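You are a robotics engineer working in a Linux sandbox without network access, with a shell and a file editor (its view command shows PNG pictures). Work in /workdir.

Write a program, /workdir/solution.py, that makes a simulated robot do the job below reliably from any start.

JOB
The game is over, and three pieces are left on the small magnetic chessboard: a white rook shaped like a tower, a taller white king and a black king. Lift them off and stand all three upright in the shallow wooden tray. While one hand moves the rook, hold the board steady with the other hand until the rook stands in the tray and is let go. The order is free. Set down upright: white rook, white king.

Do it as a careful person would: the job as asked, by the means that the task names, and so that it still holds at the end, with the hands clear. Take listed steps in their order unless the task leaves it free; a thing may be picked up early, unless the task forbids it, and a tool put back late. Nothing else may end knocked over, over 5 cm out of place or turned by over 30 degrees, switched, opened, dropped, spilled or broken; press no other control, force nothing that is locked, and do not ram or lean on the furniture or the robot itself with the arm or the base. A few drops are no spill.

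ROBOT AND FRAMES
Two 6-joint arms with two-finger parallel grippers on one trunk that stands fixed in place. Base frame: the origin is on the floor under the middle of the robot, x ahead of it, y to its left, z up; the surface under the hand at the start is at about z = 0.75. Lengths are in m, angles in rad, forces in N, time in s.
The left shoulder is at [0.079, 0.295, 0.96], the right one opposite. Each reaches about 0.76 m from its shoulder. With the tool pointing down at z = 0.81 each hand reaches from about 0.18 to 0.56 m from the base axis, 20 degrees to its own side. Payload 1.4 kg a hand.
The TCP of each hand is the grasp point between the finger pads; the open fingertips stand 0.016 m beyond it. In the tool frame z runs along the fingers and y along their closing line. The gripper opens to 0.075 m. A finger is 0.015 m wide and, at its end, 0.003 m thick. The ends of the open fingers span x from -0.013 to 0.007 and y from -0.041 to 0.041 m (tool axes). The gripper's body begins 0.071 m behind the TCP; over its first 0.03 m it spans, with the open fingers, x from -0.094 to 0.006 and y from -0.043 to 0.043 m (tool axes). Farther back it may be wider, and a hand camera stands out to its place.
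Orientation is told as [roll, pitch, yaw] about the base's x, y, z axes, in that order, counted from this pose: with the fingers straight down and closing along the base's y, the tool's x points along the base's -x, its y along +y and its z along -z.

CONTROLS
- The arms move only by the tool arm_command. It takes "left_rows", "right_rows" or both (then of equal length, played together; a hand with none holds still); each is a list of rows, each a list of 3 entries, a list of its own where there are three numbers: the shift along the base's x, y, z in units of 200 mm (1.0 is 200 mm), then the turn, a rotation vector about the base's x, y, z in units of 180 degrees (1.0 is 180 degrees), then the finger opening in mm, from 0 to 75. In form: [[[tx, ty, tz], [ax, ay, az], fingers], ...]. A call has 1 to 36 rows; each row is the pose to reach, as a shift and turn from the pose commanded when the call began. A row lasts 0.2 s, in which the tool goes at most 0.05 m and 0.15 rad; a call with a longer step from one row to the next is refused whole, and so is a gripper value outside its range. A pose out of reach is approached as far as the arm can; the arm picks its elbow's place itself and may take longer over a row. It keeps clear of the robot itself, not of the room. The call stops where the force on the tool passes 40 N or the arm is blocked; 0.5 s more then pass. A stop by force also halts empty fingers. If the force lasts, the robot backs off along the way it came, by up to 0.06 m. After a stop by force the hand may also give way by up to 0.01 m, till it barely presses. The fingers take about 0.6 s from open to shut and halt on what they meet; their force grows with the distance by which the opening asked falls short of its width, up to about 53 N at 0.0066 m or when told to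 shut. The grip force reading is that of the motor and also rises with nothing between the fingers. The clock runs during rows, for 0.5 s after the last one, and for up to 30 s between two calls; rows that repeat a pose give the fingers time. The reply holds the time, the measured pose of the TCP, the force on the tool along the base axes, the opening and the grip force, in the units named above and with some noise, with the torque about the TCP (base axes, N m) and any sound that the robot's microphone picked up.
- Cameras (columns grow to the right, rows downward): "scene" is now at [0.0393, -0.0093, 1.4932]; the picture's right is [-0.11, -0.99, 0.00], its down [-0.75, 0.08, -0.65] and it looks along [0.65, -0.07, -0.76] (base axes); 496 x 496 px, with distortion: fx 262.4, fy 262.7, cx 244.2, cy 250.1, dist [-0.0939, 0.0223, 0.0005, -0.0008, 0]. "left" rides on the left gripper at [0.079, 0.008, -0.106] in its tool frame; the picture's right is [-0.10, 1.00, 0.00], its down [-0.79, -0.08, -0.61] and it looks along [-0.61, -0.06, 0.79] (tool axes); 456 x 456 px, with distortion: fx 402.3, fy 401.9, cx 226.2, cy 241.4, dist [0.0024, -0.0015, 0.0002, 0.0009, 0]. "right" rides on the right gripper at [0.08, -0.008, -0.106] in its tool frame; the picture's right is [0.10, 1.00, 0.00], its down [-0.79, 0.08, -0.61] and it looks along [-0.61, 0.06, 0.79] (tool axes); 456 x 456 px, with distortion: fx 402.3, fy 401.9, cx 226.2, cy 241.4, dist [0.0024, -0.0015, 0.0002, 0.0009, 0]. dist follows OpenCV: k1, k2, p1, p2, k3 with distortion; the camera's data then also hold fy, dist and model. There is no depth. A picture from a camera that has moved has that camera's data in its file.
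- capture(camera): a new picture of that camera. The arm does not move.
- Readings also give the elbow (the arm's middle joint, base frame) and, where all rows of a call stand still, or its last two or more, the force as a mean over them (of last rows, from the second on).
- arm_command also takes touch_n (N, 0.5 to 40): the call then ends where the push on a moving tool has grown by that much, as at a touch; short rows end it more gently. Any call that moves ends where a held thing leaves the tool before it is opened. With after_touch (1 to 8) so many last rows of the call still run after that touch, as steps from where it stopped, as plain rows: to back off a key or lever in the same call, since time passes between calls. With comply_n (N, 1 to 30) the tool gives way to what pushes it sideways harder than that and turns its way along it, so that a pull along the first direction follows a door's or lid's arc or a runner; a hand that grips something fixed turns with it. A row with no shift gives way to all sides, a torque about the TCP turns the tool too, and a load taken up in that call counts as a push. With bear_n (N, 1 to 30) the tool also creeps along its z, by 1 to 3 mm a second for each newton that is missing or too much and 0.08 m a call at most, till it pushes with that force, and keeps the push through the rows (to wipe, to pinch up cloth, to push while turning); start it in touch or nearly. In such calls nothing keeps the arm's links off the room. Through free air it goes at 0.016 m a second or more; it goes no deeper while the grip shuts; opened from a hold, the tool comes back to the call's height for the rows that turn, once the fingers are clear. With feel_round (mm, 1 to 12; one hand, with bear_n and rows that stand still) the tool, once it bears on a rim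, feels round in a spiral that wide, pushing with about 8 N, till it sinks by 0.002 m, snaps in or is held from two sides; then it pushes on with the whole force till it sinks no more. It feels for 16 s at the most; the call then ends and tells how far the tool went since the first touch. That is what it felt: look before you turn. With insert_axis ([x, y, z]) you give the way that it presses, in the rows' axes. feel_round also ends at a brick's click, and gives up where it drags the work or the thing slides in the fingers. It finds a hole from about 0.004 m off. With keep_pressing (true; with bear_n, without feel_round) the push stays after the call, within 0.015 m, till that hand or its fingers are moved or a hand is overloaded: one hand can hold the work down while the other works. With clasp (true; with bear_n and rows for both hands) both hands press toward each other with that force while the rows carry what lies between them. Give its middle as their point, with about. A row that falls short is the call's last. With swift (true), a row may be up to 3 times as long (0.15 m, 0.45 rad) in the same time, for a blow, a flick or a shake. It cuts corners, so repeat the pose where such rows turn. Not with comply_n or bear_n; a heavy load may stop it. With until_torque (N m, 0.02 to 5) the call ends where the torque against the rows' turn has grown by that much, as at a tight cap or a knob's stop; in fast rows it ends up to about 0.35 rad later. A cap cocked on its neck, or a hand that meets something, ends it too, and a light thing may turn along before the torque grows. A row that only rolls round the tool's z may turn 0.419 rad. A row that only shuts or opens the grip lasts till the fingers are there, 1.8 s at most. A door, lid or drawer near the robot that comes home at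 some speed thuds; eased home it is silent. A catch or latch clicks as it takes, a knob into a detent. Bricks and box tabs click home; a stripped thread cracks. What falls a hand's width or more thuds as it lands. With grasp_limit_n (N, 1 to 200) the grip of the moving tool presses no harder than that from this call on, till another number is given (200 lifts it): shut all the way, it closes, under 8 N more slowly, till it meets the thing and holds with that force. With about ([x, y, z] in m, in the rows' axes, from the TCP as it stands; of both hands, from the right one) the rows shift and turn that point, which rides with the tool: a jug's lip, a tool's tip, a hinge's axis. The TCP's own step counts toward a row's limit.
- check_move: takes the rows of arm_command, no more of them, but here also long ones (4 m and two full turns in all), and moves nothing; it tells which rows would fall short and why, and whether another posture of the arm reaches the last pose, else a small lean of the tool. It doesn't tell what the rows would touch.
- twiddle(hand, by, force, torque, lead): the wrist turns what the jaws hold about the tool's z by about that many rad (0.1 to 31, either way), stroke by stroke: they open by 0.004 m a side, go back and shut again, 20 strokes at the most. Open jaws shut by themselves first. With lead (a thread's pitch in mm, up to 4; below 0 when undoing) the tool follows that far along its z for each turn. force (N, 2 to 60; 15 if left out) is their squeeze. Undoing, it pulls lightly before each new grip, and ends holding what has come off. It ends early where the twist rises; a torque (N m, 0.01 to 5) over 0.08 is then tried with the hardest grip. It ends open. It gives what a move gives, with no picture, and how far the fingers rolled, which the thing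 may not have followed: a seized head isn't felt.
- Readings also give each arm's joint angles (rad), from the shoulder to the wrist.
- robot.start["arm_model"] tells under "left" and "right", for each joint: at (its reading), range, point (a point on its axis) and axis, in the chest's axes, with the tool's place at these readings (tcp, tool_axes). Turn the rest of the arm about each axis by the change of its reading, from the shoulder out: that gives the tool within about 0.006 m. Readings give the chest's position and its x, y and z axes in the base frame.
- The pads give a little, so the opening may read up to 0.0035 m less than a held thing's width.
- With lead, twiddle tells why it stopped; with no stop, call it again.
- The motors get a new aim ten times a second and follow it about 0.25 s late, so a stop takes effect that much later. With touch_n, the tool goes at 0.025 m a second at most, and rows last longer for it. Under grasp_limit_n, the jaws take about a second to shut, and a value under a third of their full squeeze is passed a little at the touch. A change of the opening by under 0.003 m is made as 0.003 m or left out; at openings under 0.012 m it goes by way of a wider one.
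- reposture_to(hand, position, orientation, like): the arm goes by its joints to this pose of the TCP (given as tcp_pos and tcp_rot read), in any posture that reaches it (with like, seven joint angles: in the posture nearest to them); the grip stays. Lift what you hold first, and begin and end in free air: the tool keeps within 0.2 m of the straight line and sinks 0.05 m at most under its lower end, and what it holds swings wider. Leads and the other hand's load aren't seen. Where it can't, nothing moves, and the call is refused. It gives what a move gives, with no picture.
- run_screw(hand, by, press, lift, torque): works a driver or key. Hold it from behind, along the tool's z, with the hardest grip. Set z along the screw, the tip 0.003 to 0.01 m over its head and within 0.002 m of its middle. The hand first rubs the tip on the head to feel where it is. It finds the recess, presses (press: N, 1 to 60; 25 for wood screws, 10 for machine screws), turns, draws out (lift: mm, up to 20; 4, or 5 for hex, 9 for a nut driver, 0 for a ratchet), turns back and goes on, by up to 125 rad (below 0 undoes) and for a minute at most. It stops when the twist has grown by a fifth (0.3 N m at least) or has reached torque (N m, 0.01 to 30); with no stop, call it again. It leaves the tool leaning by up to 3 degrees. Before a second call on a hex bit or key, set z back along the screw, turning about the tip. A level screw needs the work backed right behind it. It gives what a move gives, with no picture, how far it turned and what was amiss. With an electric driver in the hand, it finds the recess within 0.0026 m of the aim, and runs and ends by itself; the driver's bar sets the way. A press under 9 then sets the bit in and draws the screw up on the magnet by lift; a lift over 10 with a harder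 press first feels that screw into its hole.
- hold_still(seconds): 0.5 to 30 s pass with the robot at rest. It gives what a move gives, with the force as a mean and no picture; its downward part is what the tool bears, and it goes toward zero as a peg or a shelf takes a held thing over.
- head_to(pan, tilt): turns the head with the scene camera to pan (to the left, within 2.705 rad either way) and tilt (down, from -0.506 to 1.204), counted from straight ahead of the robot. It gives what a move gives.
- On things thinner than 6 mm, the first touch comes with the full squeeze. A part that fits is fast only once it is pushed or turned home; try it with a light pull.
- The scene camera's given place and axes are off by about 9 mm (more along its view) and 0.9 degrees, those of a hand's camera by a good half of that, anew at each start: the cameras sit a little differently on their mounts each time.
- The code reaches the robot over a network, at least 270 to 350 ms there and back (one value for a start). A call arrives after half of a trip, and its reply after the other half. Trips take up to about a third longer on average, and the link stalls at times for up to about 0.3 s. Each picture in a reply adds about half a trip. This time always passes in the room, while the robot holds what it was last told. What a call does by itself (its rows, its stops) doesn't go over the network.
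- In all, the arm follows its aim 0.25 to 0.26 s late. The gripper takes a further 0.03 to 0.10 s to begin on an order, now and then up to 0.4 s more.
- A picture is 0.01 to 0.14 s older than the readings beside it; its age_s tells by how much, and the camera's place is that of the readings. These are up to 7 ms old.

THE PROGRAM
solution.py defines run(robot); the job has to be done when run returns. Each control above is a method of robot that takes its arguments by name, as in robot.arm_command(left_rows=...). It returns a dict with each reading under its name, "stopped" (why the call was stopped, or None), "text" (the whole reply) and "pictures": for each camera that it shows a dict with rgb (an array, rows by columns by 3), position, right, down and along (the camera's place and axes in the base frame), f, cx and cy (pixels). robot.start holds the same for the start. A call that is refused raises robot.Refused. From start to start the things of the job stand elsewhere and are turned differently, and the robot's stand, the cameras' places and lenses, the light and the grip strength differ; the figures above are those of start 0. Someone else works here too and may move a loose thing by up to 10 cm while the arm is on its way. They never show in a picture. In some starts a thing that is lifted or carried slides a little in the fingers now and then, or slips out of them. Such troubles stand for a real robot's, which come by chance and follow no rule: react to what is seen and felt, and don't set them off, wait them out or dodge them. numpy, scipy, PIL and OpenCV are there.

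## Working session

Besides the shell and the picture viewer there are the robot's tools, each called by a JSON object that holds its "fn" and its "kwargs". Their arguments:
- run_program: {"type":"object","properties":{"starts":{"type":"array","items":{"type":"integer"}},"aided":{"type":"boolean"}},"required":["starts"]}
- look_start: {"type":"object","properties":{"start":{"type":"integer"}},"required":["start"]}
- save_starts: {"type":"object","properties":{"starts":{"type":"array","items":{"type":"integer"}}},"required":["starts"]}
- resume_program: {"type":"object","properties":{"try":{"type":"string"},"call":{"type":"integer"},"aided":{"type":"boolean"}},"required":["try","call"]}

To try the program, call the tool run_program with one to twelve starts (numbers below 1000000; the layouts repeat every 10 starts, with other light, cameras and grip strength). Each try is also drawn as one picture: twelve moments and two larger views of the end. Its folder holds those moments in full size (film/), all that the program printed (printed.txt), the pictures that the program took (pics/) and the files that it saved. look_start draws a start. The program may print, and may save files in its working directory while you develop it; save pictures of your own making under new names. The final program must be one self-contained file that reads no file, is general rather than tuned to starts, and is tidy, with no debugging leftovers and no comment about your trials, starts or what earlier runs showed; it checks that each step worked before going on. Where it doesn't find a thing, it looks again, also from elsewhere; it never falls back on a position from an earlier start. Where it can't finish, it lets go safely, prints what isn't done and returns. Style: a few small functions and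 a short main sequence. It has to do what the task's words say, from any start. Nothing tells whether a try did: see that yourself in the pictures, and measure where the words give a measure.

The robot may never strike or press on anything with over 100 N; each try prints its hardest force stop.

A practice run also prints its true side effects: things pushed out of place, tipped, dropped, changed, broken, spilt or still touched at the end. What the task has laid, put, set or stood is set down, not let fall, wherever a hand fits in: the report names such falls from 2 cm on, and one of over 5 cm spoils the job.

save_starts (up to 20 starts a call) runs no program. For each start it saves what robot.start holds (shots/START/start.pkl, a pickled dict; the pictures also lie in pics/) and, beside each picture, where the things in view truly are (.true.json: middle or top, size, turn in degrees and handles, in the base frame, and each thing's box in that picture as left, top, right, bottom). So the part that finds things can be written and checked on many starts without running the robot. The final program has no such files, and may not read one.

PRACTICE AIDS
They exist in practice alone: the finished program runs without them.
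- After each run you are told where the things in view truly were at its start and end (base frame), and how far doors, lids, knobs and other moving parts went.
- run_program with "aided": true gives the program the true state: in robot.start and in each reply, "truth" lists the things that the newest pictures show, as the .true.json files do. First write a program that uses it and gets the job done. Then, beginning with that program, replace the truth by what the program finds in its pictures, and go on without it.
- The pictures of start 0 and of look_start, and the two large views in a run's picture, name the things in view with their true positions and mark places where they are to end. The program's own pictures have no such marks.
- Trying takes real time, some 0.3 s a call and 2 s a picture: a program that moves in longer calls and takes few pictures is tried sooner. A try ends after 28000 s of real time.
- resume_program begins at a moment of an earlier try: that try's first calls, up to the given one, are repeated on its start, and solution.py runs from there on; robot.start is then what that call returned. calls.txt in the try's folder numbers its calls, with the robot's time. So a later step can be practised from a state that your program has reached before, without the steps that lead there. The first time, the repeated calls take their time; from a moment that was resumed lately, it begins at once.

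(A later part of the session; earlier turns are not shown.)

```bash
cd /workdir; sed -n 340,680p solution.py
```

```text
            steps = wall_steps(view, looks, trial, shifts, count)
            score = np.where(np.isnan(steps).mean(1) < 0.55, np.nan_to_num(steps, nan=unseen).mean(1) - strain, 0)
            options.append((score.max(), trial @ frame(shifts[score.argmax()])))
        return best_of(options)

    best, least = None, 0.57
    for tray in (guess, search(guess, 0.11, 0.003, range(-30, 31, 6), [0], sigma=2, count=32, unseen=0.15)[1]):
        tray = search(tray, 0.012, 0.002, range(-9, 10, 3), (-4, 0, 4))[1]
        score, tray = search(tray, 0.003, 0.001, range(-2, 3), range(-3, 4))
        score -= 0.07 * (norm(between(guess, tray)[:3]) > 0.02)
        if score > least:
            best, least = tray, score
            best[:3, 3] *= (1 + 2 * inv(guess)[2, 3] / inv(tray)[2, 3]) / 3  # the wall tells distance only roughly
    return best


# ---------------------------------------------------------------- seeing the pieces

def silhouette(base, name, feet):
    """A piece standing at each of feet, as the camera sees it: points up its middle, sideways, and half widths."""
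    rays = unit(feet + 0.01 * UP - inv(base)[:3, 3])
    sideways = unit(np.cross(rays, UP))
    dip = max(abs(rays.mean(0) @ UP), 0.1)
    z = np.linspace(0, PROFILES[name][-1, 0], 48)
    rise = z * np.sqrt(1 - dip ** 2)
    rows = np.arange(-0.005 * dip, rise[-1], 0.0008)[:, None]
    chords = np.interp(z, *PROFILES[name].T) ** 2 - ((rows - rise) / dip) ** 2
    widths = np.sqrt(chords.max(1, keepdims=True, initial=0))
    return feet[:, None] + rows * np.cross(sideways, rays)[:, None], sideways[:, None], widths


def piece_evidence(view, board):
    """For each colour, from -1 to 1: how much more each pixel looks like a piece than like what lies behind it."""
    centres, light = squares(8)
    rgb = blur(view.rgb, 0.6) + 5
    bright, yellow = np.log(rgb.mean(2)), np.log(rgb[..., 0] / rgb[..., 2])
    xy = view.on_plane(board)
    far = abs(xy).max(2)
    rank, file = np.moveaxis(np.clip(xy / SQUARE + 4, 0, 7.99).astype(int), 2, 0)

    def level(image, sign):
        values = view.sample(image, board, centres)
        known = (light == sign) & np.isfinite(values)
        nearest = norm(centres[:, :, None] - centres[known], axis=3).argsort(2)[..., :7]
        return np.median(values[known][nearest], axis=2)[rank, file]

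    shade = (bright - level(bright, -1)) / (level(bright, 1) - level(bright, -1))
    tint = yellow - np.maximum(level(yellow, 1), level(yellow, -1))
    beyond = far > BOARD_HALF
    pale = np.where(far < 4 * SQUARE, light[rank, file] > 0, ~beyond)
    side = abs(view.on_plane(board @ frame(-SURFACE["board"] * UP))).max(2) < BOARD_HALF + 0.004
    on_light, on_dark = widened(pale, 1), widened(np.where(beyond, side, ~pale), 1)
    cream = ramp(tint, 0.08, 0.18) * ramp(shade, -0.1, 0.15) * ~beyond  # a white piece in shadow
    whiteness = np.maximum(ramp(shade, 0.35, 0.65), cream)
    unsure = np.where(bright > np.log(255), 0.9, 0.5 + 1.5 * ramp(tint, 0.03, 0.11))
    white = np.select([beyond, on_light], [1.2 * (1 - ramp(tint, 0.5, 0.7)), unsure], 2)
    black = np.select([on_dark, beyond], [1 + ramp(-shade, 0.1, 0.3) * ~beyond, 1.5], 2)
    return {"white": whiteness * white - 1, "black": (1 - whiteness) * black - 1}


def best_on_board(clues, name, feet):
    """Where among feet the piece's silhouette gathers most evidence, and how much (about 1 for a clear piece)."""
    for _ in range(2):
        score = 0
        for view, board, evidence in clues:
            middle, sideways, widths = silhouette(board, name, feet)
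            for part in np.linspace(-0.86, 0.86, 7):
                values = view.sample(evidence[name.split()[0]], board, middle + part * widths * sideways)
                score = score + np.nan_to_num(values) @ widths[:, 0] / (0.6 * len(clues))
        foot = feet[score.argmax()]
        feet = grid(foot, 0.002, 0.0004)
    return score.max(), foot


def find_pieces(sights, names):
    """The feet of these pieces in the board's frame, for the naming that explains the pictures best."""
    options = []
    for order in (names, names[::-1]):
        clues, found = [(*sight, piece_evidence(*sight)) for sight in sights], {}
        for name in order:
            _, foot = found[name] = best_on_board(clues, name, grid((0, 0, 0), 0.062, 0.002))
            for view, board, evidence in clues:  # what one piece explains does not count for the next
                middle, sideways, widths = silhouette(board, "white king", foot[None])
                flanks = np.vstack([middle + side * (widths + 0.001) * sideways for side in (-1, 1)])
                outline = np.int32(view.pixels(board, np.r_[flanks[0], flanks[1][::-1]]))
                for image in evidence.values():
                    cv2.fillPoly(image, [outline], 0)
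        options.append(found)
    found = max(options, key=lambda option: sum(score for score, _ in option.values()))
    return {name: foot for name, (score, foot) in found.items() if score > 0.15}


def best_outline(view, base, name, feet):
    """Where among feet both flanks of a standing piece show against a plain ground, and what share of them."""
    colour = np.log(blur(view.rgb, 0.6) + 15)
    colour += 2 * (colour - colour.mean(2, keepdims=True))
    middle, sideways, widths = silhouette(base, name, feet)
    flanks = []
    for side in (-sideways, sideways):
        inner, outer, beyond = (view.sample(colour, base, middle + (widths + d) * side) for d in (-8e-4, 8e-4, 24e-4))
        flanks.append(ramp(np.nan_to_num(norm(inner - outer, axis=2) - norm(outer - beyond, axis=2)), 0.03, 0.2))
    score = np.minimum(*flanks).mean(1)
    return score.max(), feet[score.argmax()]


# ---------------------------------------------------------------- the robot

class Cell:
    """The robot's latest readings and what is known of the things."""

    def __init__(self, robot):
        self.robot, self.now = robot, robot.start
        self.hands = [Hand(self, "left"), Hand(self, "right")]
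        self.things = {}  # board and tray, as the scene camera places them
        self.pieces = {}  # feet in the board's frame
        self.placed = {}  # feet in the tray's frame

    def act(self, control, **arguments):
        self.now = getattr(self.robot, control)(**arguments)
        if self.now["stopped"]:
            for hand in self.hands:  # a stop resets the aims of both arms
                hand.lead = np.zeros(6)
            raise Trouble(self.now["stopped"])

    def view(self, camera):
        reply = self.robot.capture(camera=camera)
        return View(reply["pictures"][camera])


class Hand:
    """One arm and its camera. Its poses are its own best estimate, which the camera keeps level and at true height."""

    def __init__(self, cell, name):
        self.cell, self.name, self.side = cell, name, 1 if name == "left" else -1
        start = cell.robot.start
        model, chest = start["arm_model"][name], np.array(start["chest position"])
        self.joints = [k for k, axis in enumerate(model["axis"]) if norm(axis) > 0.5]
        self.zero, self.limits, points, axes = (np.array(model[key])[self.joints]
                                                for key in ("at", "range", "point", "axis"))
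        self.points, self.axes = points + chest, unit(axes)
        self.flange = frame(model["tcp"] + chest, Rotation.from_matrix(np.transpose(model["tool_axes"])).as_rotvec())
        self.read_mount = inv(View(start["pictures"][name]).pose) @ self.read_pose()
        self.mount = self.read_mount  # the tool's pose before the camera, till the fingers are found
        self.fix = np.eye(4)  # from the pose that is read to the true one
        self.lead = np.zeros(6)  # how far the joints' aims lie ahead of them
        self.things = {}  # board and tray, as this hand places them
        self.held = None  # the held piece's foot in the tool's frame
        self.taken = None  # the tool's pose in the board's frame as it took that piece
        self.jaws, self.pressing = 75, False

    def read(self, what):
        return np.array(self.cell.now[f"{self.name}_{what}"])

    def angles(self):
        return self.read("joint angles")[self.joints]

    def read_pose(self):
        turn = Rotation.from_euler("xyz", self.read("tcp_rot")) * Rotation.from_euler("y", np.pi)
        return frame(self.read("tcp_pos"), turn.as_rotvec())

    def pose(self):
        return self.read_pose() @ self.fix

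    def off(self, goal):
        return norm(between(self.pose(), goal) * [1, 1, 1, 0.04, 0.04, 0.04])

    def bearing(self, point):
        return heading(point - self.points[0])

    def forward(self, q):
        """The tool's pose and Jacobian at these joint angles."""
        T, hinges = np.eye(4), []
        for point, axis, turn in zip(self.points, self.axes, q - self.zero):
            hinges.append((apply(T, point), T[:3, :3] @ axis))
            T = T @ frame(point, axis * turn) @ frame(-point)
        T = T @ self.flange
        points, axes = np.swapaxes(hinges, 0, 1)
        return T, np.hstack([np.cross(axes, T[:3, 3] - points), axes]).T

    def inverse(self, goal, q, elbow):
        """Joint angles near q that reach goal with the elbow bent by at least so much, or None."""
        low, high = self.limits.T + [[0.04], [-0.04]]
        low[2] = elbow
        for _ in range(25):
            T, jacobian = self.forward(q)
            miss = between(T, goal)
            if norm(miss) < 2e-5:
                return q
            step = np.linalg.solve(jacobian.T @ jacobian + 1e-6 * np.eye(6), jacobian.T @ miss)
            q = np.clip(q + step / max(1, abs(step).max() / 0.4), low, high)
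        return None

    def reaches(self, pose, elbow=0.55):
        guess = np.array([-self.side * self.bearing(pose[:3, 3]), 1.0, 1.2, 0.6, 1.57, 0])
        return self.inverse(pose @ inv(self.fix), guess, elbow) is not None

    def rows(self, steps):
        return {f"{self.name}_rows": [[list(step[:3] / 0.2), list(step[3:] / np.pi), self.jaws] for step in steps]}

    def is_free(self, pose):
        """Whether the robot finds the way there clear of its body and its other arm, with some room to spare."""
        way = between(self.read_pose(), moved(pose, (-0.02, -0.012 * self.side, 0)) @ inv(self.fix))
        return "would meet" not in self.cell.robot.check_move(**self.rows([way]))["text"]

    def follow(self, aims, keep, **options):
        """Play a list of joint aims; keep is the share of the last aim's lead that the next call allows for."""
        origin = self.forward(self.angles() + self.lead)[0]
        steps = [between(origin, self.forward(aim)[0]) for aim in aims]
        self.cell.act("arm_command", **self.rows(steps), **options)
        self.lead = np.zeros(6) if "out of reach" in self.cell.now["text"] else keep * (aims[-1] - self.angles())

    def move(self, goal, pace=0.025):
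        """Go to goal, rising early and sinking late, with each joint's aim ahead of it by its play."""
        path = [self.angles()]
        start = self.forward(path[0])[0]
        way = between(self.read_pose(), goal @ inv(self.fix))
        parts = np.linspace(0, 1, 21)[1:, None]
        shifts = parts * way[:3] + parts * (1 - parts) * min(abs(way[2]), norm(way[:2])) * UP
        for shift, turn in zip(shifts, parts * way[3:]):
            q = self.inverse(moved(start, shift, turn), path[-1], 0.3)
            if q is not None:
                path.append(q)
        if q is None or len(path) < 12:
            raise Trouble(f"the {self.name} hand cannot reach there")
        strides = norm(np.diff([self.forward(q)[0][:3, 3] for q in path], axis=0), axis=1)
        rows = np.maximum(abs(np.diff(path, axis=0)).max(1) / min(0.08, 6 * pace), strides / pace + 1e-6)
        rows = np.r_[0, rows.cumsum()]
        t = np.linspace(0, 1, min(int(rows[-1]) + 3, 32))
        eased = rows[-1] * (0.3 * t + 0.7 * t ** 2 * (3 - 2 * t))
        path = np.column_stack([np.interp(eased, rows, joint) for joint in np.transpose(path)])
        lead, aims = np.zeros(6), []
        for q, ahead in zip(path, path[1:]):
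            lead = np.where(abs(ahead - q) * len(path) > 1.5e-3, np.sign(ahead - q) * PLAY, lead)
            aims += [ahead + lead] if aims else [q + lead, ahead + lead]
        self.follow(aims + [aims[-1], aims[-1], path[-1]], 0.7)

    def confirm(self, goal, within):
        if self.off(goal) > within:
            raise Trouble(f"the {self.name} hand has not got where it should be")

    def settle(self, goal, pace):
        for _ in range(4):
            self.move(goal, pace)
            if self.off(goal) < 0.003:
                break
        self.confirm(goal, 0.006)

    def rise(self, height):
        self.move(moved(self.pose(), height * UP), 0.005)

    def park(self):
        """Take the empty hand aside. From there on its fingers open wide, out of the camera's way."""
        goal = tool_pose(np.array([0.30, 0.30 * self.side, 0.955]), 0, 0)
        if self.off(goal) > 0.03:
            self.move(goal, 0.03)
        self.jaws = 75

    def press(self, force):
        """Let the soft joints push straight down with this force. Returns how far the hand sank."""
        q, height = self.angles(), self.pose()[2, 3]
        lead = -force * self.forward(q)[1][2] / STIFFNESS
        self.follow([q + self.lead + part * (lead - self.lead) for part in (0.25, 0.5, 0.75, 1, 1, 1)], 1)
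        return height - self.pose()[2, 3]

    def grip(self, opening):
        self.jaws = opening
        self.follow([self.angles() + self.lead] * 3, 1, grasp_limit_n=15)

    def has_piece(self):
        return self.jaws == 0 and self.read("opening") > 0.002

    def look(self):
        view = self.cell.view(self.name)
        view.hidden = widened(finger_mask(view, self.mount, self.read("opening")), 3)
        return view

    def find_fingers(self):
        """Learn where the fingertips truly lie before the camera, with other parts of the table behind them."""
        views = [self.look()]
        for x, y in ((0.26, 0.3), (0.26, 0.21), (0.26, 0.38), (0.33, 0.15)):
            self.move(tool_pose(np.array([x, y * self.side, 0.89]), 0, 0))
            views.append(self.look())
            mount = locate_fingers(views, self.mount, self.read("opening"))
            if mount is not None:
                self.mount = mount
                return
        raise Trouble(f"the {self.name} camera cannot make out its fingers")

    def sight(self, thing):
        """Measure the board or tray, and by it the hand's height and tilt. Returns (view, its pose there) or None."""
        view = self.look()
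        read = view.pose @ self.read_mount
        tool = read @ self.fix
        seen = {"board": locate_board, "tray": locate_tray}[thing](view, self.mount @ inv(tool) @ self.things[thing])
        if seen is None:
            return None
        in_hand = inv(self.mount) @ seen
        level = moved(tool, 0, Rotation.align_vectors([UP], [(tool @ in_hand)[:3, 2]])[0].as_rotvec())
        level[2, 3] += TABLE_Z + SURFACE[thing] - (level @ in_hand)[2, 3]
        if norm(between(tool, level) / [1, 1, 0.04, 0.2, 0.2, 1]) > 1:
            return None
        self.fix, self.things[thing] = inv(read) @ level, level @ in_hand
        return view, seen

    def overlook(self, thing, dip=0.73, swing=0.0):
        """Bring the camera to where it looks down on a thing, past the fingertips, from as near as the arm allows."""
        point, size = self.things[thing][:3, 3], {"board": 0.08, "tray": 0.045}[thing]
        yaw = self.bearing(point) + self.side * swing
        for distance in np.arange(0.22, 0.7, 0.03):
            for angle in np.arange(dip, 0.5, -0.1):
                eye = point + distance * (np.sin(angle) * UP - np.cos(angle) * toward(yaw))
                pose = tool_pose(eye, yaw, 1.4 - size / distance - angle, at=inv(self.mount)[:3, 3])
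                if self.reaches(pose, 0.7):
                    return self.move(pose)
        raise Trouble(f"the {self.name} camera cannot get a view")

    def search(self, thing, pose, pace):
        """Look for a thing from behind a pose in its frame, then from farther back, then from above."""
        for back in (0.04, 0.09):
            self.move(self.things[thing] @ moved(pose, -back * toward(heading(pose[:, 2]))), pace)
            if sight := self.sight(thing):
                return sight
        self.overlook(thing)
        if sight := self.sight(thing):
            return sight
        raise Trouble(f"the {thing} is not where it was")

    def approach(self, thing, pose, aside, pace=0.025):
        """Go to a pose in a thing's frame by way of a look from beside it. Returns the last sight of the thing."""
        sight = self.search(thing, moved(pose, aside), pace)
        for _ in range(4):
            self.move(self.things[thing] @ pose, 0.008)
            sight = self.sight(thing) or sight
            if self.off(self.things[thing] @ pose) < 0.005:
                break
        self.confirm(self.things[thing] @ pose, 0.012)
        return sight


# ---------------------------------------------------------------- planning
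```

```bash
cd /workdir; sed -n 680,1000p solution.py
```

```text
def clearance(hand, pose, feet):
    """The least gap between the open fingers or the camera at this pose and pieces that stand at feet."""
    corners = finger_corners(0.021)
    camera = apply(inv(hand.mount), grid((0, 0, 0), 0.02, 0.01))
    points = apply(pose, np.r_[np.linspace(corners[:, :-1], corners[:, 1:], 5).reshape(-1, 3), camera])
    gaps = [norm(points - foot - UP * (points - foot)[:, 2:].clip(0, 0.021), axis=1).min() - 0.005 for foot in feet]
    return min(gaps, default=1)


def other_pieces(cell, hand, name):
    return [apply(hand.things[thing], foot) for thing, feet in (("board", cell.pieces), ("tray", cell.placed))
            for other, foot in feet.items() if other != name]


def roomiest(cell, hand, name, poses):
    """The first of these poses that keeps clear of the other pieces, else the one that comes nearest to it."""
    best, room = None, -np.inf
    for pose in poses:
        gap = clearance(hand, pose, other_pieces(cell, hand, name))
        if gap > room:
            best, room = pose, gap
        if room > 0.006:
            break
    return best


def tilt_of(pose):
    return np.arccos(-pose[2, 2])


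def next_spots(cell, hand):
    """The pieces go in an even row along the tray, if possible from the end that is farther from the hand."""
    tray, row = hand.things["tray"], [foot[0] for foot in cell.placed.values()]
    if row:
        along = [row[-1] - (row[-1] + np.sign(row[0]) * ROW_END) / (len(PROFILES) - len(row))]
    else:
        along = np.sign(tray[:3, 0] @ (tray[:3, 3] - hand.points[0])) * np.array([ROW_END, -ROW_END])
    return [apply(tray, (x, 0, 0)) for x in along]


def puts(cell, hand, held, turns):
    """Poses within reach that stand a piece, held like this, in the tray with the camera clear of the table."""
    lean = frame(turn=(0, max(tilt_of(inv(held)) - 0.91, 0), 0))
    for spot in next_spots(cell, hand):
        for turn in turns:
            pose = frame(spot, (hand.bearing(spot) + turn) * UP) @ lean @ inv(held)
            if hand.reaches(moved(pose, LIFT * UP), 0.5):
                yield pose


def grasps(cell, hand, name):
    """Poses that pinch a piece's stem, each as steep as lets the arm reach both it and the tray with a bent elbow."""
    foot = apply(hand.things["board"], cell.pieces[name])
    for yaw in hand.bearing(foot) + TURNS:
        for tilt in np.radians(np.arange(30, 62)):
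            tip = foot + 0.43 * PROFILES[name][-1, 0] * UP + (0.009 * np.sin(tilt) - 0.006) * toward(yaw)
            pose = tool_pose(tip, yaw, tilt)
            if hand.reaches(moved(pose, LIFT * UP), np.interp(tilt, (0.78, 1.0), (0.9, 0.5))):
                if list(puts(cell, hand, inv(pose) @ frame(foot, yaw * UP), turns=[0.3])):
                    yield pose
                    break


def plan_grasp(cell, name, hands):
    """The hand that takes the piece best, and its grasp in the board's frame."""
    plans = []
    for hand in hands:
        pose = roomiest(cell, hand, name, grasps(cell, hand, name))
        if pose is not None:
            plans.append((-tilt_of(pose) - 0.03 * hand.side, hand, inv(hand.things["board"]) @ pose))
    if not plans:
        raise Trouble(f"no hand reaches both the {name} and the tray")
    return best_of(plans)[1:]


def plan_put(cell, hand, name):
    """The pose, in the tray's frame, that stands the held piece on its spot, clear of the robot itself."""
    poses = (pose for pose in puts(cell, hand, hand.held, TURNS) if hand.is_free(pose))
    pose = roomiest(cell, hand, name, poses)
    if pose is None:
        raise Trouble("the tray is out of reach")
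    return inv(hand.things["tray"]) @ pose


# ---------------------------------------------------------------- the steps of the job

def look_around(cell):
    """Find board and tray with the scene camera, turning the head till both show clearly."""
    scores = {"board": 0.38, "tray": 0.38}
    for pan, tilt in ((0, 0.98), (0.35, 0.9), (-0.35, 0.9), (0, 0.75)):
        cell.act("head_to", pan=pan, tilt=tilt)
        view = cell.view("scene")
        for thing, (score, pose) in (("board", find_board(view)), ("tray", find_tray(view))):
            if score > scores[thing]:
                turned_round = pose[:, 0] @ cell.things.get(thing, pose)[:, 0] < 0
                scores[thing], cell.things[thing] = score, pose @ frame(turn=np.pi * turned_round * UP)
        if min(scores.values()) > 0.57:
            return
    if min(scores.values()) <= 0.38:
        raise Trouble("the board and the tray are not both in sight")


def inspect_board(cell, hand, outlooks):
    """Look the board over with a hand's camera; the first time, also find that hand's fingers."""
    if hand.mount is hand.read_mount:
        hand.find_fingers()
    hand.things["board"] = cell.things["board"]
    for outlook in outlooks:
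        hand.overlook("board", *outlook)
        if sight := hand.sight("board"):
            hand.overlook("board", *outlook)  # aimed anew, so that all squares are in view
            sight = hand.sight("board") or sight
            hand.things["tray"] = moved(cell.things["tray"], between(cell.things["board"], hand.things["board"])[:3])
            hand.park()
            return sight
    raise Trouble(f"the {hand.name} camera cannot make out the board")


def survey(cell, attempt):
    """Find the board, the tray and the pieces that are not yet in it; later attempts look from other angles."""
    for hand in cell.hands:
        hand.park()
    look_around(cell)
    sights = [inspect_board(cell, hand, np.roll(OUTLOOKS, -(attempt // 2), axis=0)) for hand in cell.hands]
    cell.pieces = find_pieces(sights, [name for name in PROFILES if name not in cell.placed])


def is_holding_board(hand):
    """Whether the fingertips are seen on the board and felt to press on it."""
    if not hand.sight("board"):
        return False
    tip = apply(inv(hand.things["board"]) @ hand.pose(), TIP)
    return abs(tip[2]) < 0.004 and abs(tip[:2]).max() < BOARD_HALF and hand.read("contact_force")[2] > 4


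def hold_board(cell, hand):
    """Press the shut fingertips on a free spot of the board's border, on this hand's side."""
    board = hand.things["board"]
    spots = [np.array([x, y, 0]) for a in (-0.04, 0.04) for b in (-0.054, 0.054) for x, y in ((a, b), (b, a))]
    free = [spot for spot in spots if all(norm(spot - foot) > 0.035 for foot in cell.pieces.values())]
    tip = max(apply(board, free or spots), key=lambda point: hand.side * point[1] - point[0] / 2)
    yaw, lean = hand.bearing(tip) + 0.2 * hand.side, -0.25 * hand.side
    poses = (tool_pose(tip, yaw, tilt, lean) for tilt in np.arange(0.6, 1, 0.03))
    pose = next((inv(board) @ pose for pose in poses if hand.reaches(moved(pose, LIFT * UP), 0.6)), None)
    if pose is None:
        raise Trouble("the board is out of reach")
    hand.jaws = 0
    hand.approach("board", moved(pose, LIFT * UP), 0.02 * UP)
    hand.move(hand.things["board"] @ pose, 0.005)
    hand.pressing = True
    for force in (4, 8, 8, 8):
        if hand.press(force) < 0.003 and force == 8 and is_holding_board(hand):
            return
    raise Trouble("the board is not held")


def release_board(hand):
    hand.press(0)
    hand.pressing = False
    hand.rise(LIFT)
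    hand.park()


def pick(cell, hand, name, grasp):
    """Pinch a piece's stem and lift it off its magnet; the rook is told from a king by its thicker stem."""
    foot = cell.pieces[name]
    hand.jaws = 21
    sight = hand.approach("board", moved(grasp, LIFT * UP), 0.02 * UP)
    score, _ = best_on_board([(*sight, piece_evidence(*sight))], name, grid(foot, 0.004, 0.001))
    if score < -0.25:
        raise Trouble(f"the {name} is not where it was")
    hand.settle(hand.things["board"] @ grasp, 0.006)
    hand.grip(0)
    if not hand.has_piece():
        raise Trouble(f"the fingers missed the {name}")
    if (hand.read("opening") > 0.0047) != (name == "white rook"):
        raise Trouble(f"what the fingers hold does not feel like the {name}")
    hand.taken = inv(hand.things["board"]) @ hand.pose()
    hand.held = inv(hand.taken) @ frame(foot, heading(grasp[:, 2]) * UP)
    hand.rise(LIFT)


def set_down(hand, pose):
    """Lower the held piece till it bears on something."""
    hand.move(moved(pose, 0.012 * UP), 0.006)
    hand.move(moved(pose, -0.002 * UP), 0.003)
    hand.confirm(pose, 0.01)
    if not any(hand.press(4) < 0.002 for _ in range(5)):
        raise Trouble("the piece finds nothing to stand on")
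    hand.press(0)


def let_go(hand):
    hand.held = None
    hand.grip(18)
    hand.rise(LIFT + 0.005)


def place(cell, hand, name):
    """Stand the held piece on its spot in the tray, let go, and look whether it stands."""
    put = plan_put(cell, hand, name)
    spot = (put @ hand.held)[:3, 3]
    hand.approach("tray", moved(put, (LIFT + 0.004) * UP), -spot, 0.012)
    if not hand.has_piece():
        raise Trouble(f"the {name} has slipped from the fingers")
    set_down(hand, hand.things["tray"] @ put)
    cell.pieces.pop(name)
    cell.placed[name] = spot
    let_go(hand)
    if not_standing(cell, hand, [name]):
        hand.overlook("tray")
        if not_standing(cell, hand, [name]):
            print(f"The {name} is not seen standing in the tray.")


def not_standing(cell, hand, names):
    """Those of the named pieces that the hand's camera does not see standing where they were put."""
    sight, unseen = hand.sight("tray"), []
    for name in names:
        score, foot = best_outline(*sight, name, grid(cell.placed[name], 0.012, 0.0006)) if sight else (0, None)
        if score > 0.35:
            cell.placed[name] = foot
        else:
            unseen.append(name)
    return unseen


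def transfer(cell, name):
    """Take one piece from the board to the tray; for the rook, the other hand holds the board meanwhile."""
    if name not in cell.pieces:
        raise Trouble(f"the {name} is not to be seen on the board")
    hands = cell.hands
    if name == "white rook":
        hands = [max(hands, key=lambda hand: hand.side * (hand.things["board"][:3, :3] @ cell.pieces[name])[1])]
    hand, grasp = plan_grasp(cell, name, hands)
    other = next(other for other in cell.hands if other is not hand)
    if name == "white rook":
        hold_board(cell, other)
    else:
        other.park()
    pick(cell, hand, name, grasp)
    place(cell, hand, name)
    if other.pressing:
        release_board(other)


def draw_back(hand):
    """Release the board, or stand a held piece back where it was taken, and draw the hand up."""
    if hand.pressing:
        release_board(hand)
    elif hand.held is not None and hand.has_piece():
        if hand.pose()[2, 3] < TABLE_Z + 0.045:
            hand.rise(LIFT)
        hand.approach("board", moved(hand.taken, LIFT * UP), 0.02 * UP, 0.012)
        hand.settle(hand.things["board"] @ hand.taken, 0.006)
        let_go(hand)
    elif hand.pose()[2, 3] < TABLE_Z + 0.1:
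        let_go(hand)


def back_off(cell):
    """After trouble, free both hands, the one on the board last."""
    for hand in sorted(cell.hands, key=lambda hand: hand.pressing):
        for _ in range(3):
            try:
                draw_back(hand)
                break
            except (Trouble, cell.robot.Refused) as trouble:
                print(f"Drawing back the {hand.name} hand: {trouble}")
    if any(hand.has_piece() for hand in cell.hands):
        raise Trouble("a piece cannot be set down without a fall")


def bring_to_tray(cell, name):
    """Transfer a piece; after trouble, back off, find everything anew and try again."""
    for attempt in range(4):
        try:
            if attempt or not cell.pieces:
                survey(cell, attempt)
            transfer(cell, name)
        except (Trouble, cell.robot.Refused) as trouble:
            print(f"{name}: {trouble}")
            back_off(cell)
        if name in cell.placed:
            return


def check_tray(cell):
    """Look the tray over, with the second hand too if need be. Returns the pieces that are seen standing in it."""
    unseen = list(cell.placed)
    for hand in cell.hands:
        hand.park()
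    for hand in cell.hands:
        if unseen:
            hand.overlook("tray")
            unseen = not_standing(cell, hand, unseen)
            hand.park()
    return set(cell.placed) - set(unseen)


def run(robot):
    cell, standing = Cell(robot), set()
    try:
        for name in PROFILES:
            bring_to_tray(cell, name)
        standing = check_tray(cell)
    except (Trouble, robot.Refused) as trouble:
        print(f"Stopped: {trouble}")
    missing = [name for name in PROFILES if name not in standing]
    print("Not seen standing in the tray: " + ", ".join(missing) if missing else "All three pieces stand in the tray.")
```

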